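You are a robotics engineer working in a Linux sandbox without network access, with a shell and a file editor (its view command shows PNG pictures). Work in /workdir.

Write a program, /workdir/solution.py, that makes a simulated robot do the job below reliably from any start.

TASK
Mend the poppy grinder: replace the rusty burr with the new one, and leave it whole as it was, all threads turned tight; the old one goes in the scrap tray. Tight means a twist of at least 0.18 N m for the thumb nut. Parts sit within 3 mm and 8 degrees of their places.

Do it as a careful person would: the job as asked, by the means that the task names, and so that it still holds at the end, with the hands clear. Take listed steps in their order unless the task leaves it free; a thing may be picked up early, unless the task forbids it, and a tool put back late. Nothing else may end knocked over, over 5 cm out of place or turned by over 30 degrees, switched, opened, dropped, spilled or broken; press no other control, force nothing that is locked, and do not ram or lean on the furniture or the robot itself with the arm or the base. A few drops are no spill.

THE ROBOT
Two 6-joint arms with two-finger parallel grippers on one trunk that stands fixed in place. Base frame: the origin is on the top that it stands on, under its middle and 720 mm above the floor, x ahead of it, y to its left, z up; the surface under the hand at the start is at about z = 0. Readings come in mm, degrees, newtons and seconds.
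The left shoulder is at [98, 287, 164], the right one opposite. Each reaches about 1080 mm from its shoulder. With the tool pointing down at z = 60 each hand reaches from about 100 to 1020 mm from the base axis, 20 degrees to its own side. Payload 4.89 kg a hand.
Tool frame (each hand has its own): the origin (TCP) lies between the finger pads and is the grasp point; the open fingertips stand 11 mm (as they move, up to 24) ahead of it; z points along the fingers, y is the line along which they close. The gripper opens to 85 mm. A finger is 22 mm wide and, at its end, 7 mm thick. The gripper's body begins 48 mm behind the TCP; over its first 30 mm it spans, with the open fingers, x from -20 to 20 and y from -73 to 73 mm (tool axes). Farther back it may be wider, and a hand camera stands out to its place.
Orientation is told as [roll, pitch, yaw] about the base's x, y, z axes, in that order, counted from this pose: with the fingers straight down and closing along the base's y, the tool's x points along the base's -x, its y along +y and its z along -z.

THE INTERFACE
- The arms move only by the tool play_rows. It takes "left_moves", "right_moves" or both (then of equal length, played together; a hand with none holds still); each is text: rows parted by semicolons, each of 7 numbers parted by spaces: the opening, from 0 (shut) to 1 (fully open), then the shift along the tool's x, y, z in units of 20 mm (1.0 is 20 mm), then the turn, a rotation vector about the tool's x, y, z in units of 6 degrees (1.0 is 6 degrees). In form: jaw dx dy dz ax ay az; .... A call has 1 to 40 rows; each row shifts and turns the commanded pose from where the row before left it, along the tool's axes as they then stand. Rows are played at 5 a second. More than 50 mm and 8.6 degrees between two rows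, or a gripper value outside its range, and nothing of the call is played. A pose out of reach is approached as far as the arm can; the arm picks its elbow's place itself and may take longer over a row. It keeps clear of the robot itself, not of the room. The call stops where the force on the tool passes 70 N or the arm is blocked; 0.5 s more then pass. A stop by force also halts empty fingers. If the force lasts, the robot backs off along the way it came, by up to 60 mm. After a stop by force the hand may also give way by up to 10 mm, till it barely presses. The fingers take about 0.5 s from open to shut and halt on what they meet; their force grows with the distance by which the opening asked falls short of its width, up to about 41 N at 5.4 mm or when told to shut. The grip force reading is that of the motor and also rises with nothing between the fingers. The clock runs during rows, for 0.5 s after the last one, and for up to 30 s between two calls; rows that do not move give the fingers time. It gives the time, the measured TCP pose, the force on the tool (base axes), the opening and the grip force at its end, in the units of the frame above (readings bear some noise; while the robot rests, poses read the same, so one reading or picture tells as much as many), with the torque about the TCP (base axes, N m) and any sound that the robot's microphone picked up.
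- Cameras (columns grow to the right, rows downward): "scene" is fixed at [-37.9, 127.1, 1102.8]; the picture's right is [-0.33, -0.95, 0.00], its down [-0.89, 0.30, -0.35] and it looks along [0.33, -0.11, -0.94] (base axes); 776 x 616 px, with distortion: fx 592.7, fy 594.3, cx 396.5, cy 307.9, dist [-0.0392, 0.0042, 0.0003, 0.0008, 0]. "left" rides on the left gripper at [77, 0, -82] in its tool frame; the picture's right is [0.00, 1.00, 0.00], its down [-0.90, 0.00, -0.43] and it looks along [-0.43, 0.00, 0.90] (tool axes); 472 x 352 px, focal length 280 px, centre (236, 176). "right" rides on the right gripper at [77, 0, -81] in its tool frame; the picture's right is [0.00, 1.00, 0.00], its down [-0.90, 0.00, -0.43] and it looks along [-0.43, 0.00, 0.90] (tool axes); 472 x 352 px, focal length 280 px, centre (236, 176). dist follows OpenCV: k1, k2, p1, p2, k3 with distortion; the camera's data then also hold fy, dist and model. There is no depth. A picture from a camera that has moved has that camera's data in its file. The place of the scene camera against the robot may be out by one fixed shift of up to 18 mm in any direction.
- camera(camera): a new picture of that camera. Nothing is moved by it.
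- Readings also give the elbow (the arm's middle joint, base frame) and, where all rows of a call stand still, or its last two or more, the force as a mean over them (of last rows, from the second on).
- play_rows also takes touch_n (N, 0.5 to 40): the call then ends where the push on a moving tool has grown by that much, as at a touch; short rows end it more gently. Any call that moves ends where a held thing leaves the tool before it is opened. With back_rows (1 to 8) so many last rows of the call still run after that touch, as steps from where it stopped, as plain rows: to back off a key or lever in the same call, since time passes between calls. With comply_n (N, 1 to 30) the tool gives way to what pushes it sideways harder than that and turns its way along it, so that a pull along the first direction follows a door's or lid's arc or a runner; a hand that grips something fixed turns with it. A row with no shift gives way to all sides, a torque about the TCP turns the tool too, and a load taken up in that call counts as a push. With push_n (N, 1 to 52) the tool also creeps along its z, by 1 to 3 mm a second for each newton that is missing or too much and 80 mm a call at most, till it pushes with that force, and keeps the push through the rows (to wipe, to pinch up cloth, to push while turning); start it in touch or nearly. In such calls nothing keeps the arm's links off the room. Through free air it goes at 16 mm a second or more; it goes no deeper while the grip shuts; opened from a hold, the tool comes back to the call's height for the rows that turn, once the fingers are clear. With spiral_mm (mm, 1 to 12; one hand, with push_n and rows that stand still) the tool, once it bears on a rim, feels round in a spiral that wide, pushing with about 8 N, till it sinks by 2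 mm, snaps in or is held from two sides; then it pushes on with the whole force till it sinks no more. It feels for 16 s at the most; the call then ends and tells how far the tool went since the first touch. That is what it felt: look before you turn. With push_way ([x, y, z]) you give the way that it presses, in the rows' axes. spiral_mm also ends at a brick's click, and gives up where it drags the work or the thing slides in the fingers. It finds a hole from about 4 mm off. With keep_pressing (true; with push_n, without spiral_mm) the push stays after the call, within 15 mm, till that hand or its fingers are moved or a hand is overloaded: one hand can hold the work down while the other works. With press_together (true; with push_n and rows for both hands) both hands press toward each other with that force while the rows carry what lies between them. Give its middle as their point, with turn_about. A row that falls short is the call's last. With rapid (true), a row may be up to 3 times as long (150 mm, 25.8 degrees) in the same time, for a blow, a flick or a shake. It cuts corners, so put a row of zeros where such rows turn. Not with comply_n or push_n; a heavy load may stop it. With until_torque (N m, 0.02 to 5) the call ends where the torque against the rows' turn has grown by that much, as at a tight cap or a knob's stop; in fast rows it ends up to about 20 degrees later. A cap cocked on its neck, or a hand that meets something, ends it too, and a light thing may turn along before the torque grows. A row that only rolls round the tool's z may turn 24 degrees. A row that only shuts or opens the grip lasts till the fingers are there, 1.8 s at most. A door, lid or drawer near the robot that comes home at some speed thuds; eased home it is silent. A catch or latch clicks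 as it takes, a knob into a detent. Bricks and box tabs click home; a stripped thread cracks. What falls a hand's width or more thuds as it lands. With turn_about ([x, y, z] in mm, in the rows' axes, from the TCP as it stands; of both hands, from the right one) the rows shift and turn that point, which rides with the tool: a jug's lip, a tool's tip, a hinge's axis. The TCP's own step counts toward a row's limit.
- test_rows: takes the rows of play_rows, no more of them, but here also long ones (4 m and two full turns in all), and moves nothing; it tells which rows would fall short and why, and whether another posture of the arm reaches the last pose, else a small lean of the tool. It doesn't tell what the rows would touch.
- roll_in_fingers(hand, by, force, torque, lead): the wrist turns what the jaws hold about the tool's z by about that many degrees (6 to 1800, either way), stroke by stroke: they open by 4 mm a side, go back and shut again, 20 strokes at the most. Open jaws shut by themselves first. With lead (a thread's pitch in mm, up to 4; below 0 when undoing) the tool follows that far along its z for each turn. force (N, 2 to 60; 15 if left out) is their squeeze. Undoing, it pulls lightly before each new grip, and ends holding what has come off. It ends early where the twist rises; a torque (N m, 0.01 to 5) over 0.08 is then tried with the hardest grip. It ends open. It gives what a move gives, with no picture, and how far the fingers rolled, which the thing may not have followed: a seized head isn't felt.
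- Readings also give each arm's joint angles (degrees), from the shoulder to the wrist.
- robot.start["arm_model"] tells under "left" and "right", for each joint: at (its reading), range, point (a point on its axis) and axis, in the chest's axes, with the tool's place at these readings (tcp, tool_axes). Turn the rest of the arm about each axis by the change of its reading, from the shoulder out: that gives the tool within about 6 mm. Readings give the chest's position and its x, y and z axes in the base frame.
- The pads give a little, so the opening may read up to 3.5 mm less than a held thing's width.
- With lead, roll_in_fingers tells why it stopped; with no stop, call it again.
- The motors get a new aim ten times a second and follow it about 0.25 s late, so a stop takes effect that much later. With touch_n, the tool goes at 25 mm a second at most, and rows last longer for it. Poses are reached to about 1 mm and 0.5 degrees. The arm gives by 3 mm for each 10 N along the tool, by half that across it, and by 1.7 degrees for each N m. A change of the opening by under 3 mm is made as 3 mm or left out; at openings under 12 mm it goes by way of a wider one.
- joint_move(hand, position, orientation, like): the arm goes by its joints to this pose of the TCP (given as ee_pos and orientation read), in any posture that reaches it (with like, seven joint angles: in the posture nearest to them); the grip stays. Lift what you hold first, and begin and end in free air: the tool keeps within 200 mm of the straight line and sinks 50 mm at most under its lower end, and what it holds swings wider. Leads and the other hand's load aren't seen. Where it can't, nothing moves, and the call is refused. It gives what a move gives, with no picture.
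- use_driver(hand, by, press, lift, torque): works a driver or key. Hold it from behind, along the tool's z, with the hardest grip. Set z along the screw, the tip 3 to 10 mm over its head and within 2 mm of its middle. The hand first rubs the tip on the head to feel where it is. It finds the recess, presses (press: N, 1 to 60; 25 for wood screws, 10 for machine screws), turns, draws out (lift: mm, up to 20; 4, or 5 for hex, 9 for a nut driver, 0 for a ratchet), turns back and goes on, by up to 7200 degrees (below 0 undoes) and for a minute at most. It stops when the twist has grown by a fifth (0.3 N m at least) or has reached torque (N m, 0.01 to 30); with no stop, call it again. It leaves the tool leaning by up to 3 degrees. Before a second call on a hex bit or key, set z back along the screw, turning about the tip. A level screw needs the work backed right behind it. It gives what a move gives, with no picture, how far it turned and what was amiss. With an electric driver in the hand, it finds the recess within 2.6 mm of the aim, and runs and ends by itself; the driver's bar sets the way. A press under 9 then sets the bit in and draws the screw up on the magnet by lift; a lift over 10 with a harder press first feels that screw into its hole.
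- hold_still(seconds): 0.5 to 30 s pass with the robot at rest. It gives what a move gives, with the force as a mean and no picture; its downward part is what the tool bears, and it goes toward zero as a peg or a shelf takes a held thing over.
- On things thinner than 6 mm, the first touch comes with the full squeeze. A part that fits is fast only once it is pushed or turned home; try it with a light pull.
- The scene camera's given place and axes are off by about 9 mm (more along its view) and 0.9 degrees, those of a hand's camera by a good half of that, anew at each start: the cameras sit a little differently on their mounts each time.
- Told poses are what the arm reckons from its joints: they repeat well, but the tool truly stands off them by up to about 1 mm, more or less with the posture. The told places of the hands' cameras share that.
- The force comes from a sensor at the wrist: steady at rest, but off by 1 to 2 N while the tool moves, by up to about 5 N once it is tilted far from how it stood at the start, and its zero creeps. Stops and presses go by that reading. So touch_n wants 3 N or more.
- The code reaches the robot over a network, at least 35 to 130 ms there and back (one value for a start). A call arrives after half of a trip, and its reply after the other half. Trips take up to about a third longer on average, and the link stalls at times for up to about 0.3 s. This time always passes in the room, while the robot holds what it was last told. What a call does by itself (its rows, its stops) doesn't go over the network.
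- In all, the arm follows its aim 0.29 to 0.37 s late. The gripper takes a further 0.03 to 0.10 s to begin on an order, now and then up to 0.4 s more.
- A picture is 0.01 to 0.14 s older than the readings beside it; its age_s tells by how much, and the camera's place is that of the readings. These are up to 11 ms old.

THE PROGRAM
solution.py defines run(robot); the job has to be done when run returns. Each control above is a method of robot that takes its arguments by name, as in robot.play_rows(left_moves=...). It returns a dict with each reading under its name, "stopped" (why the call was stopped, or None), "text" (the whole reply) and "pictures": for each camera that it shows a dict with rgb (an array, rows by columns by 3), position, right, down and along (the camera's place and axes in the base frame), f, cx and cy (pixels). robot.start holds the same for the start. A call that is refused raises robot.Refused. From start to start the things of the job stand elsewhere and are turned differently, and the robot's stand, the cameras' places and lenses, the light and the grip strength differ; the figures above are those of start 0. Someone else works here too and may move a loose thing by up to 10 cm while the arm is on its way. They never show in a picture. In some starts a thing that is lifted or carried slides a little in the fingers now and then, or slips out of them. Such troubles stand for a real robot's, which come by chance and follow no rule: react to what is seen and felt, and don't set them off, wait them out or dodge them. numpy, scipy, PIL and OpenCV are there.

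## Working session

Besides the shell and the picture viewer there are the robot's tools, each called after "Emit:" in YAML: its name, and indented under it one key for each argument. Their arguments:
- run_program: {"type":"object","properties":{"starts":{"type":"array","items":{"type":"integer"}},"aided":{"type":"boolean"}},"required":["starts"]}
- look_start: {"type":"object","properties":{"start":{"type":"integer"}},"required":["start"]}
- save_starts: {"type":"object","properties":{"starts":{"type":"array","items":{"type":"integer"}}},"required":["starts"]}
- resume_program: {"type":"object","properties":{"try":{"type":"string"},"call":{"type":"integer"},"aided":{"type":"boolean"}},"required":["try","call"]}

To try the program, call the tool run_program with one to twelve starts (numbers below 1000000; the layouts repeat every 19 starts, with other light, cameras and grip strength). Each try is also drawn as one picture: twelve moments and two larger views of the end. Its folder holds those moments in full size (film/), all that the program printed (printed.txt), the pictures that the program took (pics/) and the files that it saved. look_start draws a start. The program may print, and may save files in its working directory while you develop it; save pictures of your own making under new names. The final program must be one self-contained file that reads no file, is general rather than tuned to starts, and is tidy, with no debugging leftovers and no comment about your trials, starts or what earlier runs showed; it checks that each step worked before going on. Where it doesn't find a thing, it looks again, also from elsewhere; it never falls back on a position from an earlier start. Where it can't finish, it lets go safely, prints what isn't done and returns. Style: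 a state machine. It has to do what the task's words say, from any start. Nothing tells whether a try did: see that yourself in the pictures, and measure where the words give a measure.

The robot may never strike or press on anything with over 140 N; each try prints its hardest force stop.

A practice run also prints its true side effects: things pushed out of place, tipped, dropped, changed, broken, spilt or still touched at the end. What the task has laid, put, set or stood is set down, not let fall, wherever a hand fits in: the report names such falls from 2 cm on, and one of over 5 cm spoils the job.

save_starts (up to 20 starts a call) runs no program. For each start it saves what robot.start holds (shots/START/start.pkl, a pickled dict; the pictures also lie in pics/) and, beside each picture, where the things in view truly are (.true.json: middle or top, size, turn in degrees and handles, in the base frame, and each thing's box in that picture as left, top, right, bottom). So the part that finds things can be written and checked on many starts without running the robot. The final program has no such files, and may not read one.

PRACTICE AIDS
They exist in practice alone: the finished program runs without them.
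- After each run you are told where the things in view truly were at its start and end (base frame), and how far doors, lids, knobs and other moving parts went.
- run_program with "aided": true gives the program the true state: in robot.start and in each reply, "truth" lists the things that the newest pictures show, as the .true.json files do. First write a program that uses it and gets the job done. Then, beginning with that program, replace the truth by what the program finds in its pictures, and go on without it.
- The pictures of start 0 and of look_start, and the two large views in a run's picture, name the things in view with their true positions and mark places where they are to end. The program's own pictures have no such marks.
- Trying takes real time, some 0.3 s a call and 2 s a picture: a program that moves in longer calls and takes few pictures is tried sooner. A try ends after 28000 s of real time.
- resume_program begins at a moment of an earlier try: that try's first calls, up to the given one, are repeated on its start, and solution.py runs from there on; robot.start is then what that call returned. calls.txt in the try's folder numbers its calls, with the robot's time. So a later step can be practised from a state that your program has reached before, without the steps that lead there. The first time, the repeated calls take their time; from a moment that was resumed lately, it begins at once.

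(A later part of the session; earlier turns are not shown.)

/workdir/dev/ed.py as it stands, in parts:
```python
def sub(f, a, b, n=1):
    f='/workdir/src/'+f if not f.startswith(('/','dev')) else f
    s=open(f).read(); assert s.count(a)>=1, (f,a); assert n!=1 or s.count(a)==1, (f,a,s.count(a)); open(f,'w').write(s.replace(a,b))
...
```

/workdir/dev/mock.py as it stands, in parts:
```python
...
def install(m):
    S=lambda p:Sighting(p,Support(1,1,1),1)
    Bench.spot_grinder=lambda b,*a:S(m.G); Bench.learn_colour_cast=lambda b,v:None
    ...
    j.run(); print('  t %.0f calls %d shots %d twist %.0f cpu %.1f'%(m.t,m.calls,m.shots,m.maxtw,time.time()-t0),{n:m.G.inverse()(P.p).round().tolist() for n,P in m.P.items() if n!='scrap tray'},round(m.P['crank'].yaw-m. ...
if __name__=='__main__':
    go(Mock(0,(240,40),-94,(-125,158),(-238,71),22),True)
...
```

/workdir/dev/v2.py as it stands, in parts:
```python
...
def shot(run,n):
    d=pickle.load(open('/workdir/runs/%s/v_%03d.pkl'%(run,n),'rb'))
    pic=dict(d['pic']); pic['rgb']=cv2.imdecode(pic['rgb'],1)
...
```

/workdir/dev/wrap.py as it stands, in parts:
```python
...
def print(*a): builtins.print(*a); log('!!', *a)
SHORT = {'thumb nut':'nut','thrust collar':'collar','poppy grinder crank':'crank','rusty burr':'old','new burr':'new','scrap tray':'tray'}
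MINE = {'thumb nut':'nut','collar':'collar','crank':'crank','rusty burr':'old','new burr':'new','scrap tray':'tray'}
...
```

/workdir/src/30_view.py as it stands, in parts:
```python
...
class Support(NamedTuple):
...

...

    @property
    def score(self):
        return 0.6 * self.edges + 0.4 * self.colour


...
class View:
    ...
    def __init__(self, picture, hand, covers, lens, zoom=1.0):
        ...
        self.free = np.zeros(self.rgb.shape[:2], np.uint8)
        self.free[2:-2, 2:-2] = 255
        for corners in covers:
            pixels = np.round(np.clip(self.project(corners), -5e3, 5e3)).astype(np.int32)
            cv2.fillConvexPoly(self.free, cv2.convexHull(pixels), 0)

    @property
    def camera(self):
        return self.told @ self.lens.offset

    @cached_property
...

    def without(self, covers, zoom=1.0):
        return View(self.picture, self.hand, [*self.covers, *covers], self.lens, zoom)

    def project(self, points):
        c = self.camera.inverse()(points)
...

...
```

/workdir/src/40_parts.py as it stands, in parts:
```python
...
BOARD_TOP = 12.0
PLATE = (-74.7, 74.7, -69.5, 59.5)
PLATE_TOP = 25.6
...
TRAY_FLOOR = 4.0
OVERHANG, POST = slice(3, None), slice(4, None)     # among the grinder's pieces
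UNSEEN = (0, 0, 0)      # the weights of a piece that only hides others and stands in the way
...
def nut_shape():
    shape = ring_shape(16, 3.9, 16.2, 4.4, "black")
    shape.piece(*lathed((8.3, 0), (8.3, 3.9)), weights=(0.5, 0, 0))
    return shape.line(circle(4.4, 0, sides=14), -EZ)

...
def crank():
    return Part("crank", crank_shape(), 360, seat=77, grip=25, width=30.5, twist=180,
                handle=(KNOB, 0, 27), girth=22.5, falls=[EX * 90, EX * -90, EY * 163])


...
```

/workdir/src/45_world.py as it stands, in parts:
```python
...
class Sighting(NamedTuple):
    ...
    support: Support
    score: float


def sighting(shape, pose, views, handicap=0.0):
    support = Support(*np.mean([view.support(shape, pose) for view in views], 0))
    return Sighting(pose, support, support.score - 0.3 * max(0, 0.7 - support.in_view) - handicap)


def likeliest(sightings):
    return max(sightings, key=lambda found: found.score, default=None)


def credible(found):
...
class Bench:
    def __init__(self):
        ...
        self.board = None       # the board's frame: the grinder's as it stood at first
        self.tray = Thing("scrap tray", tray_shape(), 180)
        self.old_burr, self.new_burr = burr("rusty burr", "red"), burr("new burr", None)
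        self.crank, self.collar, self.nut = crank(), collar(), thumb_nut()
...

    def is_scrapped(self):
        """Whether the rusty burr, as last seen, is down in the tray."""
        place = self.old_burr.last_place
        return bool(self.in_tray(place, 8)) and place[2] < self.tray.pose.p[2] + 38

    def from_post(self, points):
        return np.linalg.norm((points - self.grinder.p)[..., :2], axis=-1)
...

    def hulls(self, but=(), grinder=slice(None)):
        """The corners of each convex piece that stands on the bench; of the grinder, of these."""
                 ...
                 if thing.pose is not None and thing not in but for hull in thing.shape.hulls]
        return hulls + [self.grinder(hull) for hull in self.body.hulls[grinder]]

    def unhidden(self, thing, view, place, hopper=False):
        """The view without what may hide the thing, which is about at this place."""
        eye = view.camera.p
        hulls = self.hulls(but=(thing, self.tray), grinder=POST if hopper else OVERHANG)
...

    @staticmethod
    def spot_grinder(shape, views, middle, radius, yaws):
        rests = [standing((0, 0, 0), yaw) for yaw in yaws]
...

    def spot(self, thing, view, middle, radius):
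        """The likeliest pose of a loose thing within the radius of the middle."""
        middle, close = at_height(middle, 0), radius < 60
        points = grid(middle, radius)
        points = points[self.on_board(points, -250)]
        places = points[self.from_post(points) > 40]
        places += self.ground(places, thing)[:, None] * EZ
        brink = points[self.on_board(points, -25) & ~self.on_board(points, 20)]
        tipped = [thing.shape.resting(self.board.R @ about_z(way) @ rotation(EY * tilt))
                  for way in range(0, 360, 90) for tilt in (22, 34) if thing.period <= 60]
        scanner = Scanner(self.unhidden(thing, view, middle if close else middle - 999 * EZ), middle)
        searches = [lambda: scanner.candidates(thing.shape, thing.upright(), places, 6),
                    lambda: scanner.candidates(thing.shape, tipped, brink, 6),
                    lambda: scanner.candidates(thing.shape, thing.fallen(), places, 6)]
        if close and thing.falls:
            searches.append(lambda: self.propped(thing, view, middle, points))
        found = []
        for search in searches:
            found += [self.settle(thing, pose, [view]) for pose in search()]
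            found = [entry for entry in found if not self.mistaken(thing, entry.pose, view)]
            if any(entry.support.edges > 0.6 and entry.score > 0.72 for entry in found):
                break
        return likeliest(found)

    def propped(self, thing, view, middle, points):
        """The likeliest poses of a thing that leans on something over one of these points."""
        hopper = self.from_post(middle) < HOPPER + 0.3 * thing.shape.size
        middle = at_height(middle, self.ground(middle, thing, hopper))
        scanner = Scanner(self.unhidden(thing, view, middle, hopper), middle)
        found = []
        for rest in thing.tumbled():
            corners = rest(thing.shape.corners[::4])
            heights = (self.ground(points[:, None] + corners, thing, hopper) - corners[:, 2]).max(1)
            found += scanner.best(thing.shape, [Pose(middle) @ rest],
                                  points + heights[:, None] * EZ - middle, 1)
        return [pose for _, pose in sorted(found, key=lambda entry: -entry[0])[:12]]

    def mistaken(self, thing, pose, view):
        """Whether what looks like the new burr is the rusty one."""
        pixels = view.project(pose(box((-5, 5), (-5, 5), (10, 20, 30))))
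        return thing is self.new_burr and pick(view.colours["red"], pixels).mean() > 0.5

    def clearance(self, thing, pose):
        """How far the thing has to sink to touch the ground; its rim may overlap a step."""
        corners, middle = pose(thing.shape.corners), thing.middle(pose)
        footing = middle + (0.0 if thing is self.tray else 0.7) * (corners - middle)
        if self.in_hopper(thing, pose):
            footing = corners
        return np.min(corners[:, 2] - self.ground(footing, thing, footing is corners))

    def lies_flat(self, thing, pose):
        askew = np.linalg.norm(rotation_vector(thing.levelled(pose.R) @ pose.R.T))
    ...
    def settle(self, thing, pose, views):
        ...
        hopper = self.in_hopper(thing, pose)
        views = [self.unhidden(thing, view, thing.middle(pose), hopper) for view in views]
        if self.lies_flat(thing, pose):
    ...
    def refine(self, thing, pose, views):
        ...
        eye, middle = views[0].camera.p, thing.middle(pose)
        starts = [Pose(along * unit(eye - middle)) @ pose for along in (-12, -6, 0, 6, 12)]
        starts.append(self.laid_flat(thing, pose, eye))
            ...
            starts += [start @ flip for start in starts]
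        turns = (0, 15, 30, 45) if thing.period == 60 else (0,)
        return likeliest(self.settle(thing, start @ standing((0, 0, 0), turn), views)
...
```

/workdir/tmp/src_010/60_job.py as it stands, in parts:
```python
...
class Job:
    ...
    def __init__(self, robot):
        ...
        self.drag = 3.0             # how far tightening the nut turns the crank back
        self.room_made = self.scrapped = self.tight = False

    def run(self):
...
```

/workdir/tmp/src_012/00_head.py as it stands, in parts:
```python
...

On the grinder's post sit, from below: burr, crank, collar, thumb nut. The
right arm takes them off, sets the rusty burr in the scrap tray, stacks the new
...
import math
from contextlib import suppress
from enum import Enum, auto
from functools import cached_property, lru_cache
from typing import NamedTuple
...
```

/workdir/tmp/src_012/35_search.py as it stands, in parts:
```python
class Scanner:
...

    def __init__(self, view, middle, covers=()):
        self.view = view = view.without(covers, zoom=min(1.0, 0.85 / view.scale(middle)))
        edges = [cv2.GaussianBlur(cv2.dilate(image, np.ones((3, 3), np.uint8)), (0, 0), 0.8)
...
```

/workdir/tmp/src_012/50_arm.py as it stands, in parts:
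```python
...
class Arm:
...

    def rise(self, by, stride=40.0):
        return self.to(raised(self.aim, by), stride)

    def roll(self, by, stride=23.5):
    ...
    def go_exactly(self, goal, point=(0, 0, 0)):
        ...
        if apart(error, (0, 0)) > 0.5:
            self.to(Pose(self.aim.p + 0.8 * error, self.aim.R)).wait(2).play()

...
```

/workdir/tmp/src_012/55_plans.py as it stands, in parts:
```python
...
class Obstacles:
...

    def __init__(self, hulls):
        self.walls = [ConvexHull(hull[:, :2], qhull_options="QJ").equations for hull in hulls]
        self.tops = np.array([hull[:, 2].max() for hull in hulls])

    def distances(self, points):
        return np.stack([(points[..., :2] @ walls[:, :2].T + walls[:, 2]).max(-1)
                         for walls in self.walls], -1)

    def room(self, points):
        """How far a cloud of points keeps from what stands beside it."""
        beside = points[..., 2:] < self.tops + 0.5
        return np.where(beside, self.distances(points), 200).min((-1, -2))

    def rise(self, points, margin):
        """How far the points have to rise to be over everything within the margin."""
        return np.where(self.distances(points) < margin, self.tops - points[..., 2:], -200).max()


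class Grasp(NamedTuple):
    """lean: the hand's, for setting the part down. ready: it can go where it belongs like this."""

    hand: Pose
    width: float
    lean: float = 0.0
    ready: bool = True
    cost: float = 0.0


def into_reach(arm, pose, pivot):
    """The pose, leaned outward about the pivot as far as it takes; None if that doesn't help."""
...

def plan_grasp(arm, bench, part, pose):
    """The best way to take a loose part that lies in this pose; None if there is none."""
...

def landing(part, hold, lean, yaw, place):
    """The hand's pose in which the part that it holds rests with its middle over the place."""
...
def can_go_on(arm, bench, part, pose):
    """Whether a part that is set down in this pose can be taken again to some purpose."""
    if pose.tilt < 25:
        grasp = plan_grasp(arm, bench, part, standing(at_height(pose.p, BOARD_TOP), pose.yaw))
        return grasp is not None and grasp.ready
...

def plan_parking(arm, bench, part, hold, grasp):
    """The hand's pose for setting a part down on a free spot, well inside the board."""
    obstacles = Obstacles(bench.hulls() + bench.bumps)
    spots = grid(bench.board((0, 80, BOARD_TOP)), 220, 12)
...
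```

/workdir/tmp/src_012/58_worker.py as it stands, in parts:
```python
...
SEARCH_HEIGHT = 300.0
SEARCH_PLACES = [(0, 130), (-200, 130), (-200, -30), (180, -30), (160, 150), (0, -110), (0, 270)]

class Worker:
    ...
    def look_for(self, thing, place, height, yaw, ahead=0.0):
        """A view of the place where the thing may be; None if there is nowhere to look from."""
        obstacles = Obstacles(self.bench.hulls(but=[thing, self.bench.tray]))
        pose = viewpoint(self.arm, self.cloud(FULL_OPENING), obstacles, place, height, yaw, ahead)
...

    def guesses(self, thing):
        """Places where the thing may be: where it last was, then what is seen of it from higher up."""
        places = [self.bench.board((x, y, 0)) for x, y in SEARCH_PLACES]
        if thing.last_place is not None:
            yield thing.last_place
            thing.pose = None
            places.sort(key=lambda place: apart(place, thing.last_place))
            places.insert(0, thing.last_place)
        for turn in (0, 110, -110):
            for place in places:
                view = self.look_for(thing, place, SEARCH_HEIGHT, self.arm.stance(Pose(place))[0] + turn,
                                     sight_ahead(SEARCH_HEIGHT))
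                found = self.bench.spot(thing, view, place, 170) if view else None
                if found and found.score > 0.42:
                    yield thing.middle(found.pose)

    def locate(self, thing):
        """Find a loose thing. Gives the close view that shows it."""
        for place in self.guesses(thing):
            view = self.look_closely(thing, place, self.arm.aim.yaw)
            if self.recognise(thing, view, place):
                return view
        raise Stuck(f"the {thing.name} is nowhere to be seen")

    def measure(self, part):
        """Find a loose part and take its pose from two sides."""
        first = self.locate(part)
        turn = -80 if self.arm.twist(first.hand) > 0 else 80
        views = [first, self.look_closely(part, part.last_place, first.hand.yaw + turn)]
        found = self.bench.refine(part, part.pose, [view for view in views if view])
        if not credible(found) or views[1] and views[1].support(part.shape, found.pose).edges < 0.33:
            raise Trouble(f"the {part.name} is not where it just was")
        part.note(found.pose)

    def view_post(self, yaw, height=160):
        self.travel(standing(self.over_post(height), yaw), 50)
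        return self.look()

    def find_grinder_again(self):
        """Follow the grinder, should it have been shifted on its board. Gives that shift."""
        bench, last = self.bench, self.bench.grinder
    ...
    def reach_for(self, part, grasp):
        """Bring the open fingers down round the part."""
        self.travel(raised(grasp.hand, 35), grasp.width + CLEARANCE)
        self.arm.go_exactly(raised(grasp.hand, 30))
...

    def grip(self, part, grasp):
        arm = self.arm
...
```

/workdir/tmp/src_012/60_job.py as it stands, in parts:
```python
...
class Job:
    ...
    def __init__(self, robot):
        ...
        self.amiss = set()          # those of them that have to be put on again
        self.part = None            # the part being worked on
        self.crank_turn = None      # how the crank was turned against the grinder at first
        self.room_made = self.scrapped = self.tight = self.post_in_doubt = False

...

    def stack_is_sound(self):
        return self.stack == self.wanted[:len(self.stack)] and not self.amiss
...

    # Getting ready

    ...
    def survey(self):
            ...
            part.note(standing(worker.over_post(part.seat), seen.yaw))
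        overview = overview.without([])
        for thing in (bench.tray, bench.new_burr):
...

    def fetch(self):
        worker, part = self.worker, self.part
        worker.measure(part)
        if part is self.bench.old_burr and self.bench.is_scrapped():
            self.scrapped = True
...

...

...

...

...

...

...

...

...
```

```bash
cd /workdir && python3 - <<'EOF'
import sys; sys.path.insert(0,'dev')
from ed import *
sub('00_head.py','from contextlib import suppress\n','from contextlib import suppress\nfrom copy import copy\n')
between('30_view.py','        self.free[2:-2, 2:-2] = 255','    @property\n    def camera','''        self.free[2:-2, 2:-2] = 255
        self._cover(covers)

    def _cover(self, hulls):
        for corners in hulls:
            pixels = np.round(np.clip(self.project(corners), -5e3, 5e3)).astype(np.int32)
            cv2.fillConvexPoly(self.free, cv2.convexHull(pixels), 0)

''')
between('30_view.py','    def without(self','    def project(','''    def without(self, hulls):
        view = copy(self)
        view.covers, view.free, view.colours = [*self.covers, *hulls], self.free.copy(), self.colours
        view._cover(hulls)
        return view

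    def zoomed(self, zoom):
        return View(self.picture, self.hand, self.covers, self.lens, zoom)

''')
sub('35_search.py','def __init__(self, view, middle, covers=()):\n        self.view = view = view.without(covers, zoom=min(1.0, 0.85 / view.scale(middle)))',
    'def __init__(self, view, middle):\n        self.view = view = view.zoomed(min(1.0, 0.85 / view.scale(middle)))')
sub('60_job.py','overview = overview.without([])','overview = overview.zoomed(1)')
between('45_world.py','    def unhidden(','    @staticmethod\n    def spot_grinder','''    def unhidden(self, thing, view, height, hopper=False):
        """The view without what stands higher than this and so may hide the thing."""
        hulls = self.hulls(but=(thing, self.tray), grinder=POST if hopper else OVERHANG)
        return view.without([hull for hull in hulls if hull[:, 2].max() > height])

''')
between('45_world.py','    def spot(self','    def mistaken(','''    def spot(self, thing, view, middle, radius):
        """The likeliest pose of a loose thing within the radius of the middle."""
        found = []
        for poses in self.suggestions(thing, view, at_height(middle, 0), radius):
            found += [self.settle(thing, pose, [view]) for pose in poses]
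            found = [entry for entry in found if not self.mistaken(thing, entry.pose, view)]
            if any(entry.support.edges > 0.6 and entry.score > 0.72 for entry in found):
                break
        return likeliest(found)

    def suggestions(self, thing, view, middle, radius):
        """Lists of rough poses: upright, tipped over the board's edge, fallen, propped up."""
        scanner = Scanner(self.unhidden(thing, view, 0), middle + 25 * EZ)
        points = grid(middle, radius)
        places = points[self.on_board(points, -250) & (self.from_post(points) > 40)]
        places += self.ground(places, thing)[:, None] * EZ
        yield scanner.candidates(thing.shape, thing.upright(), places, 6)
        if thing.period <= 60:
            brink = points[self.on_board(points, -25) & ~self.on_board(points, 20)]
            tipped = [thing.shape.resting(self.board.R @ about_z(way) @ rotation(EY * tilt))
                      for way in range(0, 360, 90) for tilt in (22, 34)]
            yield scanner.candidates(thing.shape, tipped, brink, 6)
        if thing.falls:
            yield scanner.candidates(thing.shape, thing.fallen(), places, 6)
            if radius < 60:
                yield self.propped(thing, view, middle, points)

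    def propped(self, thing, view, middle, points):
        """The likeliest poses of a thing that leans on something over one of these points."""
        hopper = self.from_post(middle) < HOPPER + 0.3 * thing.shape.size
        middle = at_height(middle, self.ground(middle, thing, hopper))
        scanner = Scanner(self.unhidden(thing, view, middle[2] + 14, hopper), middle)
        found = []
        for rest in thing.tumbled():
            corners = rest(thing.shape.corners[::5])
            heights = (self.ground(points[:, None] + corners, thing, hopper) - corners[:, 2]).max(1)
            shifts = points + heights[:, None] * EZ - middle
            found += scanner.best(thing.shape, [Pose(middle) @ rest], shifts, 1)
        return [pose for _, pose in sorted(found, key=lambda entry: -entry[0])[:12]]

''')
sub('45_world.py','self.unhidden(thing, view, thing.middle(pose), hopper) for view','self.unhidden(thing, view, thing.middle(pose)[2], hopper) for view')
between('45_world.py','    def clearance(','    def lies_flat','''    def clearance(self, thing, pose):
        """How far the thing has to sink to touch the ground; its rim may overlap a step."""
        corners, middle = pose(thing.shape.corners), thing.middle(pose)
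        footing = middle + (0.0 if thing is self.tray else 0.8) * (corners - middle)
        return np.min(corners[:, 2] - self.ground(footing, thing, self.in_hopper(thing, pose)))

''')
EOF
cat > dev/reg.py <<'EOF'
"""Replay the close looks of logged runs against the present (or an older) source."""
import sys,re,glob,pickle,time,os
SRC=os.environ.get('SRC','src')
code=open('/workdir/dev/v2.py').read().replace('/workdir/src/','/workdir/%s/'%SRC); exec(code)
TN={'thumb nut':'thumb nut','collar':'thrust collar','crank':'poppy grinder crank','rusty burr':'rusty burr','new burr':'new burr','scrap tray':'scrap tray'}
def cases(run):
    n=None; out=[]
    for l in open('/workdir/runs/%s/log.txt'%run):
        m=re.search(r'shot (\d+)',l)
        if m: n=int(m[1])
        m=re.match(r'\s+(spot|refine|spot_in_hand|spot_on_post) (%s) (.*)'%'|'.join(TN),l)
        if m: out.append((n,m[1],m[2],m[3]))
    return out
def line(t,f,tr):
    if f is None: return 'None',99,0
    e=t.middle(f.pose)-tr['centre']; dt=f.pose.tilt-tr['tilt']
    if t.name=='collar': dt=f.pose.slant-min(tr['tilt'],180-tr['tilt'])
    return 'err %s tilt %.0f/%d s %.2f e %.2f c %.2f v %.2f'%(np.round(e,1),f.pose.tilt,tr['tilt'],f.score,*f.support),np.linalg.norm(e),dt
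if __name__=='__main__':
    stats={}; seen=set()
    for run in sorted(os.path.basename(d) for p in sys.argv[1:] for d in glob.glob('/workdir/runs/'+p)):
        if not os.path.exists('/workdir/runs/%s/v_001.pkl'%run): continue
        for n,kind,name,rest in cases(run):
            if kind!='refine': continue
            b,v2=shot(run,n); _,v1=shot(run,n-1); t={t.name:t for t in b.things}[name]
            tr,tr1=v2.truth.get(TN[name]),v1.truth.get(TN[name])
            if not tr or not tr1 or apart(tr['centre'],tr1['centre'])>2: continue
            key=(run,name,tuple(np.round(np.array(tr['centre'])/3)))
            if key in seen: continue
            seen.add(key); t.pose=None; t0=time.process_time()
            f=b.spot(t,v1,np.array(tr['centre'])+[6,-5,0],25); s1,e1,_=line(t,f,tr)
            g=b.refine(t,f.pose,[v1,v2]) if f else None; s2,e2,dt=line(t,g,tr)
            ok=credible(f) and credible(g) and e2<2.6 and abs(dt)<4
            stats.setdefault(name,[]).append((ok,e2,g.support.edges if g else 0,g.score if g else 0,time.process_time()-t0))
            if not ok or os.environ.get('ALL') or (tr['tilt']>30 and not os.environ.get('BAD')): print('OK ' if ok else 'BAD',run[:3],run[9:],n,name,'|',s1,'|',s2)
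    for k,a in stats.items(): a=np.array(a,float); print(k,len(a),'ok %d'%a[:,0].sum(),'median err %.2f edges %.2f score %.2f min %.2f cpu %.1f'%(*np.median(a[:,1:4],0),a[:,3].min(),a[:,4].mean()))
EOF
(SRC=tmp/src_012 BAD=1 python3 dev/reg.py '010_*' '012_*' | tail -5 > tmp/old.txt &  python3 dev/reg.py '010_*' '012_*'; wait); echo OLD; cat tmp/old.txt
```

```text
OK  010 17 43 thumb nut | err [0.4 0.3 0.1] tilt 180/180 s 0.82 e 0.76 c 0.91 v 1.00 | err [ 0.6  0.4 -0.6] tilt 179/180 s 0.80 e 0.71 c 0.94 v 1.00
OK  012 101 26 crank | err [1.2 0.8 1.2] tilt 90/90 s 0.81 e 0.72 c 1.00 v 1.00 | err [ 0.9  1.4 -0.5] tilt 90/90 s 0.81 e 0.71 c 1.00 v 1.00
OK  012 101 31 crank | err [-1.9  1.   1.2] tilt 90/90 s 0.76 e 0.78 c 0.79 v 1.00 | err [-1.3  1.1 -0.2] tilt 90/90 s 0.79 e 0.76 c 0.90 v 1.00
OK  012 101 51 thumb nut | err [-1.5 -0.5  0.1] tilt 0/180 s 0.77 e 0.61 c 1.00 v 1.00 | err [-0.7  0.6  0.4] tilt 178/180 s 0.80 e 0.68 c 0.98 v 1.00
OK  012 101 56 thumb nut | err [-0.1 -0.7  1. ] tilt 90/90 s 0.83 e 0.75 c 0.99 v 1.00 | err [ 0.2 -0.2 -0.4] tilt 90/90 s 0.78 e 0.74 c 0.88 v 1.00
OK  012 102 51 thumb nut | err [-0.8 -0.9  0.1] tilt 0/180 s 0.77 e 0.62 c 1.00 v 1.00 | err [0.4 0.3 0.1] tilt 179/180 s 0.78 e 0.68 c 0.93 v 1.00
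BAD 012 102 56 thumb nut | err [2.6 2.  1. ] tilt 90/90 s 0.83 e 0.75 c 1.00 v 1.00 | err [ 3.4  2.5 -0.9] tilt 90/90 s 0.81 e 0.71 c 1.00 v 1.00
OK  012 103 42 collar | err [-0.3  0.5 -0.7] tilt 0/180 s 0.86 e 0.77 c 1.00 v 1.00 | err [-0.4  0.3 -0.3] tilt 2/180 s 0.83 e 0.75 c 0.96 v 1.00
OK  012 104 20 rusty burr | err [-0.5 -0.9  1.1] tilt 105/105 s 0.76 e 0.64 c 0.99 v 1.00 | err [-0.2 -0.4  0.5] tilt 106/105 s 0.79 e 0.69 c 1.00 v 0.97
OK  012 105 23 rusty burr | err [ 0.4  0.3 -1.3] tilt 104/105 s 0.74 e 0.68 c 1.00 v 1.00 | err [ 0.1 -0.1  1. ] tilt 105/105 s 0.70 e 0.61 c 0.88 v 1.00
OK  012 107 41 crank | err [-0.3  0.2  2.4] tilt 89/90 s 0.72 e 0.69 c 1.00 v 1.00 | err [0.4 1.6 0. ] tilt 89/90 s 0.70 e 0.74 c 0.96 v 0.76
BAD 012 107 67 crank | err [-1.2 -4.   5.3] tilt 88/90 s 0.71 e 0.62 c 1.00 v 1.00 | err [-0.3 -1.3  2.6] tilt 87/90 s 0.74 e 0.60 c 1.00 v 0.80
OK  012 109 31 crank | err [-1.   1.1  1.2] tilt 90/90 s 0.74 e 0.60 c 1.00 v 1.00 | err [ 0.6  1.3 -1.5] tilt 90/90 s 0.74 e 0.68 c 0.97 v 1.00
OK  012 109 36 crank | err [ 1.6 -0.4  1.2] tilt 90/90 s 0.87 e 0.82 c 1.00 v 1.00 | err [ 1.7 -0.2 -0.4] tilt 90/90 s 0.79 e 0.77 c 0.87 v 1.00
BAD 012 109 48 collar | err [ 0.8 -0.6 -0.7] tilt 0/0 s 0.77 e 0.65 c 0.96 v 1.00 | err [ 0.4 -0.7 -0.2] tilt 4/0 s 0.74 e 0.77 c 0.80 v 1.00
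OK  012 111 34 crank | err [1.2 1.6 3.8] tilt 91/90 s 0.74 e 0.66 c 1.00 v 1.00 | err [1.3 1.9 0.1] tilt 90/90 s 0.79 e 0.77 c 0.87 v 1.00
BAD 012 111 40 crank | err [ 0.5  1.7 -0.8] tilt 90/73 s 0.61 e 0.49 c 0.83 v 1.00 | err [ 1.   1.1 -1.2] tilt 81/73 s 0.65 e 0.59 c 0.90 v 1.00
OK  012 111 50 collar | err [ 0.5 -0.9  1. ] tilt 90/90 s 0.80 e 0.70 c 0.99 v 1.00 | err [ 0.5 -0.5 -0.2] tilt 92/90 s 0.78 e 0.67 c 0.99 v 1.00
OK  012 111 55 collar | err [ 0.4  0.1 -0.7] tilt 0/180 s 0.83 e 0.73 c 0.97 v 1.00 | err [ 0.3  0.1 -1. ] tilt 1/180 s 0.86 e 0.78 c 0.98 v 1.00
OK  012 111 65 thumb nut | err [-1.1 -0.7  0.1] tilt 0/180 s 0.77 e 0.65 c 0.95 v 1.00 | err [ 0.2  0.5 -0.3] tilt 178/180 s 0.80 e 0.67 c 0.98 v 1.00
OK  012 111 70 thumb nut | err [0.5 0.2 1. ] tilt 90/90 s 0.83 e 0.76 c 0.99 v 1.00 | err [ 1.   0.5 -0.1] tilt 90/90 s 0.84 e 0.77 c 0.99 v 1.00
new burr 25 ok 25 median err 0.65 edges 0.65 score 0.74 min 0.66 cpu 0.5
crank 31 ok 29 median err 1.75 edges 0.77 score 0.76 min 0.65 cpu 1.3
collar 18 ok 17 median err 1.09 edges 0.77 score 0.79 min 0.74 cpu 0.2
thumb nut 25 ok 24 median err 0.72 edges 0.70 score 0.78 min 0.74 cpu 0.2
rusty burr 4 ok 4 median err 0.92 edges 0.62 score 0.77 min 0.70 cpu 0.4
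OLD
new burr 25 ok 25 median err 0.64 edges 0.64 score 0.74 min 0.67 cpu 0.2
crank 31 ok 24 median err 1.62 edges 0.68 score 0.69 min 0.49 cpu 0.3
collar 18 ok 18 median err 0.84 edges 0.76 score 0.78 min 0.74 cpu 0.1
thumb nut 25 ok 25 median err 0.60 edges 0.70 score 0.78 min 0.72 cpu 0.1
rusty burr 4 ok 2 median err 1.97 edges 0.54 score 0.70 min 0.55 cpu 0.1
```

```bash
cd /workdir && python3 - <<'EOF'
import sys; sys.path.insert(0,'dev')
from ed import *
between('45_world.py','    def settle(self','    def laid_flat','''    def settle(self, thing, pose, views):
        """Fit a loose thing; one that lies flat keeps its height and its tilt. It counts against
        a pose that it is on its side, isn't flat, hovers or is sunk."""
        hopper, flat = self.in_hopper(thing, pose), self.lies_flat(thing, pose)
        views = [self.unhidden(thing, view, thing.middle(pose)[2], hopper) for view in views]
        if flat:
            turn = FREE if thing.period or pose.slant > 3 else HELD
            pose = fit(thing.shape, self.laid_flat(thing, pose, views[0].camera.p), views,
                       [FREE, FREE, HELD, HELD, HELD, turn], level=True)
        else:
            pose = fit(thing.shape, pose, views, [3, 3, 3, 3, 3, FREE if thing.period else HELD])
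        handicap = 0.02 * (pose.slant > 45) + 0.04 * (not flat)
        handicap += 0.02 * np.clip(abs(self.clearance(thing, pose)) - 2, 0, 3)
        return sighting(thing.shape, pose, views, handicap)

''')
EOF
BAD=1 python3 dev/reg.py '010_*' '012_*'; grep -n -B6 -A1 "shot 56" runs/012_start102/log.txt | cut -c1-150 | grep -v '^[0-9]*-[0-9 ]* [0-9.]* r'
```

```text
BAD 012 102 56 thumb nut | err [2.6 2.  1. ] tilt 90/90 s 0.83 e 0.75 c 1.00 v 1.00 | err [ 3.4  2.5 -0.9] tilt 90/90 s 0.77 e 0.71 c 1.00 v 1.00
BAD 012 109 48 collar | err [ 0.8 -0.6 -0.7] tilt 0/0 s 0.77 e 0.65 c 0.96 v 1.00 | err [ 0.4 -0.7 -0.2] tilt 4/0 s 0.74 e 0.77 c 0.80 v 1.00
BAD 012 111 40 crank | err [ 0.5  1.7 -0.8] tilt 90/73 s 0.61 e 0.49 c 0.83 v 1.00 | err [ 1.   1.1 -1.2] tilt 81/73 s 0.65 e 0.59 c 0.90 v 1.00
new burr 25 ok 25 median err 0.65 edges 0.65 score 0.74 min 0.66 cpu 0.5
crank 31 ok 30 median err 1.60 edges 0.75 score 0.73 min 0.65 cpu 1.4
collar 18 ok 17 median err 0.87 edges 0.77 score 0.78 min 0.74 cpu 0.2
thumb nut 25 ok 24 median err 0.60 edges 0.70 score 0.78 min 0.72 cpu 0.2
rusty burr 4 ok 4 median err 0.82 edges 0.62 score 0.77 min 0.70 cpu 0.4
332-       spot thumb nut 412.3 56.3 27.9 yaw 27.9 tilt 89.9 s 0.78 e 0.71 c 1.00 v 1.00 err -0.5 0.1 0.9 0.1s
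333-== fetch thumb nut
335-208   shot 55
336-       spot thumb nut 412.6 55.9 27.5 yaw 31.6 tilt 90.6 s 0.79 e 0.74 c 0.99 v 1.00 err -0.5 0.2 0.5 0.1s
338:210   shot 56
```

```bash
cd /workdir && cat > tmp/w6.py <<'EOF'
import sys; sys.path.insert(0,'dev')
from v2 import *
ims=[]
for run,n,name,attr in (('012_start102',56,'thumb nut','nut'),('012_start109',48,'thrust collar','collar'),('012_start111',40,'poppy grinder crank','crank')):
    b,v2=shot(run,n); _,v1=shot(run,n-1); t=getattr(b,attr); tr=v2.truth[name]; t.pose=None
    print(v1.truth[name]['centre'],tr['centre'])
    f=b.spot(t,v1,np.array(tr['centre']),25); g=b.refine(t,f.pose,[v1,v2])
    print(t.middle(g.pose).round(1), g.pose.tilt, b.clearance(t,g.pose), b.clearance(t,standing(g.pose.p)))
    ims+=[draw(v,[(t.shape,g.pose)],tr['centre'],t.shape.size*0.9,380) for v in (v1,v2)]
cv2.imwrite('tmp/a.png',np.vstack([np.hstack(ims[0::2]),np.hstack(ims[1::2])]))
EOF
python3 tmp/w6.py
```

```text
[420.0, 60.0, 27.0] [420.0, 60.0, 27.0]
[420.1  60.5  26.2] 89.76710167059836 -1.8488262349190698 14.135188735646583
[229.0, 7.0, 19.0] [229.0, 7.0, 19.0]
[229.4   6.3  18.8] 4.275549587037109 -0.2643938464626192 0.5523326947710636
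[388.0, -1.0, 28.0] [388.0, -1.0, 28.0]
[3.889e+02 3.000e-01 2.840e+01] 74.06866022502237 0.45660060126814805 15.331041644562212
```

View /workdir/tmp/a.png

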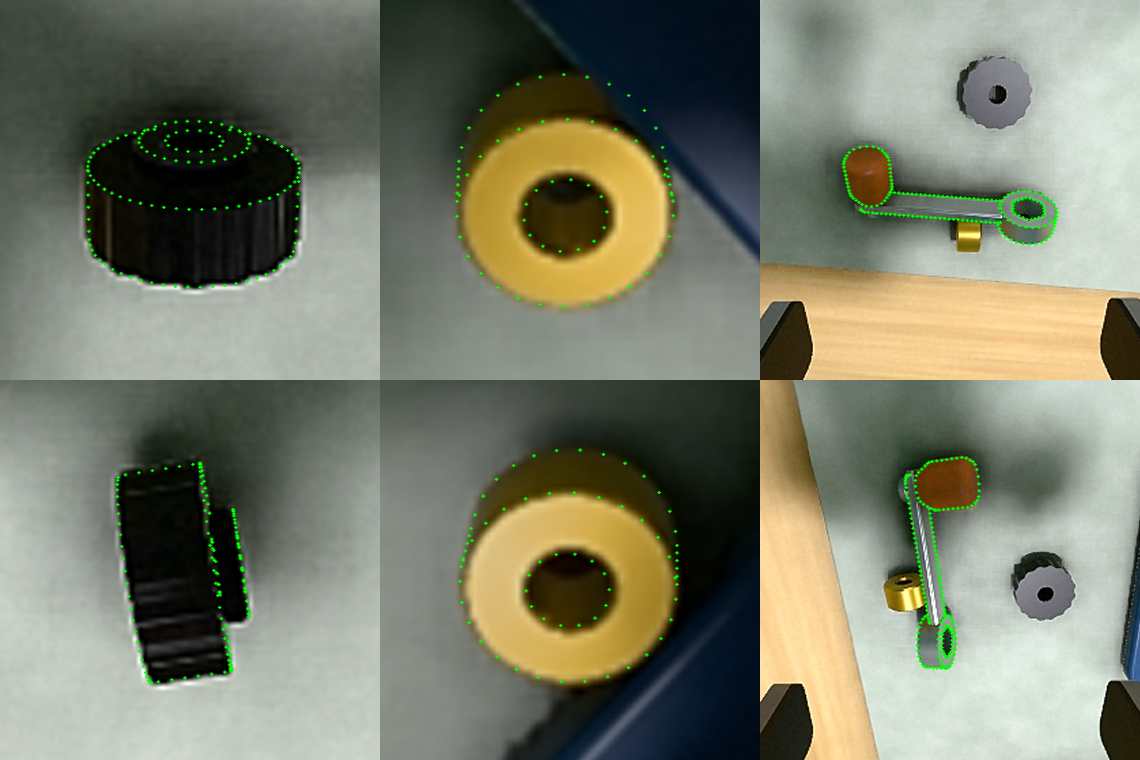

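```bash
cd /workdir && python3 - <<'EOF'
import sys; sys.path.insert(0,'dev')
from ed import *
# perception
sub('40_parts.py','weights=(0.5, 0, 0))\n    return shape.line(circle(4.4, 0','weights=(0.5, 1, 0))\n    return shape.line(circle(4.4, 0')
sub('40_parts.py','falls=[EX * 90, EX * -90, EY * 163])','\n                falls=[EX * 90, EX * -90, EX * 73, EX * -73, EY * 163])'.lstrip(' '))
sub('40_parts.py','girth=22.5, \n','girth=22.5,\n')
between('45_world.py','        starts = [Pose(along','        turns = (0, 15, 30, 45)','''        poses = [pose]
        if thing is self.nut:
            poses.append(pose @ Pose(thing.handle, rotation(EY * 180)) @ Pose(-thing.handle))
        starts = [Pose(along * unit(eye - middle)) @ pose for pose in poses for along in range(-12, 13, 6)]
        starts += [self.laid_flat(thing, pose, eye) for pose in poses]
''')
between('45_world.py','    score: float','def likeliest','''    score: float
    weakest: float      # the support of the edges in the view that has least of it


def sighting(shape, pose, views, handicap=0.0):
    supports = np.array([view.support(shape, pose) for view in views])
    support = Support(*supports.mean(0))
    score = support.score - 0.3 * max(0, 0.7 - support.in_view) - handicap
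    return Sighting(pose, support, score, supports[:, 0].min())


''')
between('45_world.py','    def is_scrapped','    def from_post','''    def is_scrapped(self):
        """Whether the rusty burr, as last seen, is down in the tray."""
        place = self.old_burr.middle(self.old_burr.pose)
        return bool(self.in_tray(place, 8)) and place[2] < self.tray.pose.p[2] + 38

''')
sub('45_world.py','    def hulls(self, but','''    def way_out(self, part, pose):
        """The level shift that brings a part out from under the hopper, if it lies there."""
        nearest = min(pose(part.shape.corners), key=self.from_post)
        lack = 0 if self.in_hopper(part, pose) else max(0, HOPPER + 8 - self.from_post(nearest))
        return lack * unit(at_height(nearest - self.grinder.p, 0))

    def hulls(self, but''')
sub('45_world.py','''        return hulls + [self.grinder(hull) for hull in self.body.hulls[grinder]]
''','''        return hulls + [self.grinder(hull) for hull in self.body.hulls[grinder]]

    def no_go(self):
        return [self.board(box(*INSTRUCTIONS))]
''')
sub('40_parts.py','PLATE = (','INSTRUCTIONS = ((255, 720), (150, 420), (0, 270))   # the room of their stand, beside the board\nPLATE = (')
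# arm
sub('50_arm.py','''    def rise(self, by, stride=40.0):
        return self.to(raised(self.aim, by), stride)
''','''    def shift(self, way, stride=40.0):
        return self.to(Pose(way) @ self.aim, stride)

    def rise(self, by, stride=40.0):
        return self.shift(by * EZ, stride)
''')
sub('50_arm.py','self.to(Pose(self.aim.p + 0.8 * error, self.aim.R)).wait(2).play()','self.shift(0.8 * error).wait(2).play()')
# plans
between('55_plans.py','    def __init__(self, hulls):','    def rise(self','''    def __init__(self, hulls):
        self.walls = [ConvexHull(hull[:, :2], qhull_options="QJ").equations for hull in hulls]
        self.bottoms, self.tops = np.array([(hull[:, 2].min(), hull[:, 2].max()) for hull in hulls]).T

    def distances(self, points):
        return np.stack([(points[..., :2] @ walls[:, :2].T + walls[:, 2]).max(-1)
                         for walls in self.walls], -1)

    def room(self, points, under=False):
        """How far a cloud of points keeps from what is beside it and, unless under, over it."""
        beside = points[..., 2:] < self.tops + 0.5
        if under:
            beside &= points[..., 2:] > self.bottoms - 3
        return np.where(beside, self.distances(points), 200).min((-1, -2))

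''')
between('55_plans.py','class Grasp(','def into_reach','''class Grasp(NamedTuple):
    hand: Pose
    width: float
    lean: float = 0.0           # the hand's, for setting the part down
    ready: bool = True          # whether the part can go where it belongs when it is held so
    cost: float = 0.0
    spare: float = CLEARANCE
    aside: np.ndarray = np.zeros(3)     # the hand comes down so far off, and then moves in


''')
between('55_plans.py','def plan_grasp(','def landing(','''def cramped_grasps(grasps, way_out, scrap):
    """The same grasps for where room is short: opened less, with the pads' edges, from aside."""
    more = [grasp._replace(spare=9, cost=grasp.cost + 12) for grasp in grasps]
    more += [grasp._replace(hand=grasp.hand @ Pose(shift * EX), ready=scrap, cost=grasp.cost + 20)
             for grasp in grasps + more for shift in (-6, 6)]
    aside = way_out + 8 * unit(way_out) + 4 * EZ
    return more + [grasp._replace(aside=aside, cost=grasp.cost + 10) for grasp in grasps + more
                   if way_out.any() and abs(grasp.hand.R[:, 1] @ aside) < grasp.spare / 3]


def plan_grasp(arm, bench, part, pose, dearest=math.inf):
    """The best way to take a loose part that lies in this pose; None if there is none."""
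    scrap, hopper = part is bench.old_burr, bench.in_hopper(part, pose)
    grasps = list(leaning_grasps(part, pose, scrap))
    if pose.tilt < 4:
        grasps += upright_grasps(part, pose)
    grasps += cramped_grasps(grasps, bench.way_out(part, pose), scrap)
    obstacles = Obstacles(bench.hulls([part], POST if hopper else ALL) + bench.no_go())
    best, best_merit = None, -math.inf
    for grasp in sorted(grasps, key=lambda grasp: grasp.cost):
        if 12 - grasp.cost < best_merit or grasp.cost > dearest:
            break
        points = grasp.hand(np.vstack([hand_points(round(grasp.width + extra))
                                       for extra in (0, grasp.spare)]))
        sunk = max(0, np.max(bench.ground(points, part, hopper) + 0.8 - points[:, 2]))
        hand, points = raised(grasp.hand, sunk), points + sunk * EZ
        if sunk > 9.5 or not all(map(arm.reaches, (hand, raised(Pose(grasp.aside) @ hand, 35)))):
            continue
        room = obstacles.room(points + grasp.aside)
        if grasp.aside.any():
            room = min(room, *(obstacles.room(points + u * grasp.aside, True) for u in (0, 0.5)))
        merit = (min(room, 12) - grasp.cost - sunk - 0.02 * abs(arm.twist(hand) - arm.twist(arm.aim))
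                 - 0.03 * bench.beyond_board(points).max())
        if room > 2 and merit > best_merit:
            best, best_merit = grasp._replace(hand=hand), merit
    return best


''')
between('55_plans.py','    if pose.tilt < 25:\n        grasp = plan','def plan_parking','''    if pose.tilt > 25:
        return plan_grasp(arm, bench, part, pose, DETOUR) is not None
    grasp = plan_grasp(arm, bench, part, standing(at_height(pose.p, BOARD_TOP), pose.yaw), 0)
    return grasp is not None


''')
sub('55_plans.py','obstacles = Obstacles(bench.hulls() + bench.bumps)','obstacles = Obstacles(bench.hulls() + bench.no_go() + bench.bumps)')
sub('40_parts.py','OVERHANG, POST = slice(3, None), slice(4, None)     # among the grinder\'s pieces','ALL, OVERHANG, POST = slice(None), slice(3, None), slice(4, None)   # of the grinder\'s pieces')
sub('45_world.py','def hulls(self, but=(), grinder=slice(None)):','def hulls(self, but=(), grinder=ALL):')
# worker
sub('58_worker.py','obstacles = Obstacles(self.bench.hulls(but=[thing, self.bench.tray]))','obstacles = Obstacles(self.bench.hulls(but=[thing, self.bench.tray]) + self.bench.no_go())')
between('58_worker.py','    def guesses(self','    def view_post(','''    def guesses(self, thing):
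        """Places where the thing may be: where it last was, then what is seen of it from higher up."""
        bench = self.bench
        places = [bench.board((x, y, 0)) for x, y in SEARCH_PLACES]
        if thing.last_place is not None:
            yield thing.last_place
            places = [thing.last_place, *places]
            places.sort(key=lambda place: apart(place, thing.last_place))
        looks = [(place, SEARCH_HEIGHT, 170) for place in places]
        if thing.falls:
            looks.insert(1, (self.over_post(70), 160, HOPPER))
        for turn in (0, 110, -110):
            for place, height, radius in looks:
                yaw = self.arm.stance(Pose(place))[0] + turn
                view = self.look_for(thing, place, height, yaw, sight_ahead(height - place[2]))
                found = bench.spot(thing, view, place, radius) if view else None
                if found and found.score > 0.42:
                    yield thing.middle(found.pose)

    def close_views(self, thing):
        """Close views that seem to show a loose thing; its pose is noted for each."""
        for place in self.guesses(thing):
            view = self.look_closely(thing, place, self.arm.aim.yaw)
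            if self.recognise(thing, view, place):
                yield view
            thing.pose = None
        raise Stuck(f"the {thing.name} is nowhere to be seen")

    def locate(self, thing):
        """Find a loose thing. Gives the close view that shows it."""
        return next(self.close_views(thing))

    def measure(self, part):
        """Find a loose part, and make sure of it and of its pose from a second side."""
        for first in self.close_views(part):
            way = -1 if self.arm.twist(first.hand) > 0 else 1
            for turn in (80, 160):
                second = self.look_closely(part, part.last_place, first.hand.yaw + way * turn)
                found = self.bench.refine(part, part.pose, [first, second or first])
                if credible(found) and found.weakest > 0.36:
                    part.note(found.pose)
                    return

''')
between('58_worker.py','        self.travel(raised(grasp.hand, 35), grasp.width + CLEARANCE)','    def grip(','''        arm, beside = self.arm, Pose(grasp.aside) @ grasp.hand
        self.travel(raised(beside, 35), grasp.width + grasp.spare)
        arm.go_exactly(raised(beside, 30))
        arm.rise(-30, 5)
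        if grasp.aside.any():
            arm.shift(-grasp.aside, 5)
        if arm.wait(1).play(touch_n=7):
            raise Trouble(f"the fingers met something on their way to the {part.name}")

''')
sub('58_worker.py','SEARCH_PLACES = [(0, 130), (-200, 130), (-200, -30), (180, -30), (160, 150), (0, -110), (0, 270)]',
 'SEARCH_PLACES = [(0, 130), (-200, 130), (-200, -30), (180, -30), (160, 150), (0, -110), (0, 270),\n                 (350, 0), (-350, 60), (230, -200), (-230, -200), (-230, 300)]')
# job
sub('60_job.py','''        self.part = None            # the part being''','''        self.strays = []            # dropped parts, to be picked up before anything else
        self.part = None            # the part being''')
sub('60_job.py','self.room_made = self.scrapped = self.tight = self.post_in_doubt = False','self.room_made = self.scrapped = self.tight = False\n        self.post_in_doubt = self.crank_in_way = False')
between('60_job.py','    def stack_is_sound','    # Getting ready','''    def is_sound(self, stack):
        return stack == self.wanted[:len(stack)] and not self.amiss and not self.strays

    def choose(self):
        bench, worker = self.bench, self.worker
        if not self.room_made:
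            return State.MAKE_ROOM
        if self.crank_turn is None:
            return State.SURVEY
        if worker.load:
            if worker.load is bench.old_burr:
                return State.SCRAP
            is_next = self.is_sound([*self.stack, worker.load])
            return State.MOUNT if worker.grasp.ready and is_next else State.PUT_ASIDE
        if self.post_in_doubt:
            return State.TAKE_STOCK
        if self.strays and not (self.crank_in_way and bench.crank in self.stack):
            self.part = self.strays[-1]
            return State.FETCH
        if not self.is_sound(self.stack):
            self.part = self.stack[-1]
            return State.UNSCREW if self.part is bench.nut else State.TAKE_OFF
        if not self.scrapped or self.stack != self.wanted:
            self.part = self.wanted[len(self.stack)] if self.scrapped else bench.old_burr
            return State.FETCH
        self.part = bench.nut
        return State.INSPECT if self.tight else State.SCREW_DOWN

''')
between('60_job.py','    def fetch(self','    def put_aside','''    def fetch(self):
        bench, worker, part = self.bench, self.worker, self.part
        worker.measure(part)
        grasp = plan_grasp(self.arm, bench, part, part.pose)
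        others = [stray for stray in self.strays if stray is not part]
        if grasp is None and part is bench.old_burr and bench.is_scrapped():
            self.strays, self.scrapped = others, True
            return State.CHOOSE
        self.crank_in_way = bench.crank in self.stack and (
            bench.in_hopper(part, part.pose) or grasp is None and bench.from_post(part.pose.p) < 170)
        if self.crank_in_way:
            self.strays = [*others, part]
            return State.CHOOSE
        if grasp is None:
            raise Trouble(f"there is no way to grip the {part.name} where it lies")
        way_out = bench.way_out(part, part.pose)
        worker.grip(part, grasp)
        self.strays = others
        self.arm.rise(10, 5).shift(way_out, 8).rise(5).wait(1).play()
        worker.check_hold()
        return State.CHOOSE

''')
sub('60_job.py','''                                part.last_place):
            worker.locate(part)''','''                                part.last_place):
            worker.measure(part)''')
sub('60_job.py','            worker.locate(bench.old_burr)\n','            worker.measure(bench.old_burr)\n')
sub('60_job.py','''            worker.load.last_place = worker.load.middle(worker.load_pose)
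            worker.load = None
''','''            worker.load.last_place = at_height(worker.load.middle(worker.load_pose), 30)
            worker.load, self.post_in_doubt = None, True
''')
between('60_job.py','    def take_stock','    def follow_grinder','''    def take_stock(self):
        """See where the grinder stands, and what has become of the part last worked on."""
        part = self.part
        self.follow_grinder()
        if part not in self.strays and (part.pose is None or part in self.stack):
            seen = self.worker.see_on_post(part, self.crank_yaw)
            if seen is None:
                self.find_dropped(part)
            else:
                part.note(seen)
                if part not in self.stack:
                    self.stack.append(part)
                    self.amiss.add(part)
        self.post_in_doubt = False
        return State.CHOOSE

    def find_dropped(self, part):
        """Find a part that has fallen, and what it may have knocked against."""
        bench, worker = self.bench, self.worker
        self.stack = [other for other in self.stack if other is not part]
        self.amiss.discard(part)
        self.strays.append(part)
        part.pose = None
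        worker.measure(part)
        for thing in bench.things:
            if (thing not in [part, *self.stack] and thing.pose is not None
                    and apart(thing.last_place, part.last_place) < 90 + thing.shape.size):
                worker.locate(thing)

''')
EOF
sed -i 's/S=lambda p:Sighting(p,Support(1,1,1),1)/S=lambda p:Sighting(p,Support(1,1,1),1,1)/' dev/mock.py
python3 dev/mock.py 2>&1 | tail -32
```

```text
6 MAKE_ROOM None [471. -58. 374.] 0 0 None
21 SURVEY None [240.  40. 160.] 86 0 None
82 UNSCREW thumb nut [240.  40. 151.] -149 0 [ -0.  -0. 127.]
91 PUT_ASIDE thumb nut [376.  30. 106.] 60 0 [  0. 136.  12.]
98 TAKE_OFF collar [240.  40. 152.] 86 0 [  0.  -0. 126.]
106 PUT_ASIDE collar [424.  -6. 103.] 90 0 [ 33. 187.  12.]
115 TAKE_OFF crank [240.  40. 151.] 86 0 [  0.   0. 126.]
123 PUT_ASIDE crank [376. -66. 142.] 0 0 [ 93. 183.  12.]
131 TAKE_OFF rusty burr [240.  40. 189.] 56 0 [  0.   0. 126.]
140 SCRAP rusty burr [406. 154. 137.] 60 0 [-125.  158.   16.]
151 FETCH new burr [329. 290.  70.] 86 10 [-238.   71.   18.]
159 PUT_ASIDE new burr [424.  54. 114.] 60 0 [-27. 182.  12.]
168 FETCH new burr [424.  54.  90.] -13 0 [-27. 182.  27.]
182 MOUNT new burr [240.  40. 160.] 86 0 [-0.  0. 39.]
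193 FETCH crank [417. -66.  52.] 0 0 [ 93. 183.  27.]
203 MOUNT crank [240.  40. 160.] 86 0 [ 0. -0. 77.]
214 FETCH collar [424.  -6.  53.] 0 0 [ 33. 187.  27.]
223 MOUNT collar [240.  40. 160.] 86 0 [-0. -0. 89.]
234 FETCH thumb nut [376.  30.  52.] -38 0 [  0. 136.  27.]
241 MOUNT thumb nut [240.  40. 134.] -150 0 [ -0.   0. 109.]
251 START_THREAD thumb nut [240.  40. 136.] -102 0 [  0.   0. 108.]
294 SCREW_DOWN thumb nut [240.  40. 127.] -82 0 [  0.   0. 102.]
312 TIGHTEN thumb nut [240.  40. 163.] 153 0 [  0.   0. 102.]
Done: the new burr is in, the thumb nut is tightened to 0.28 N m and the rusty burr is in the scrap tray.
323 INSPECT thumb nut [315.  35. 280.] 46 0 [  0.   0. 102.]
  t 323 calls 143 shots 50 twist 158 cpu 3.2 {'rusty burr': [-125.0, 158.0, 16.0], 'crank': [0.0, -0.0, 77.0], 'collar': [-0.0, -0.0, 89.0], 'thumb nut': [0.0, 0.0, 102.0], 'new burr': [-0.0, 0.0, 39.0]} 0
Done: the new burr is in, the thumb nut is tightened to 0.28 N m and the rusty burr is in the scrap tray.
  t 304 calls 131 shots 45 twist 158 cpu 2.3 {'rusty burr': [-155.0, 170.0, 16.0], 'crank': [0.0, -0.0, 77.0], 'collar': [-0.0, 0.0, 89.0], 'thumb nut': [0.0, 0.0, 102.0], 'new burr': [-0.0, -0.0, 39.0]} 0
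Done: the new burr is in, the thumb nut is tightened to 0.28 N m and the rusty burr is in the scrap tray.
  t 305 calls 131 shots 45 twist 158 cpu 2.2 {'rusty burr': [-211.0, 105.0, 16.0], 'crank': [0.0, 0.0, 77.0], 'collar': [-0.0, -0.0, 89.0], 'thumb nut': [0.0, 0.0, 102.0], 'new burr': [-0.0, -0.0, 39.0]} 0
Done: the new burr is in, the thumb nut is tightened to 0.28 N m and the rusty burr is in the scrap tray.
  t 307 calls 131 shots 45 twist 158 cpu 2.5 {'rusty burr': [-210.0, 116.0, 16.0], 'crank': [0.0, -0.0, 77.0], 'collar': [0.0, 0.0, 89.0], 'thumb nut': [0.0, 0.0, 102.0], 'new burr': [0.0, 0.0, 39.0]} 0
```

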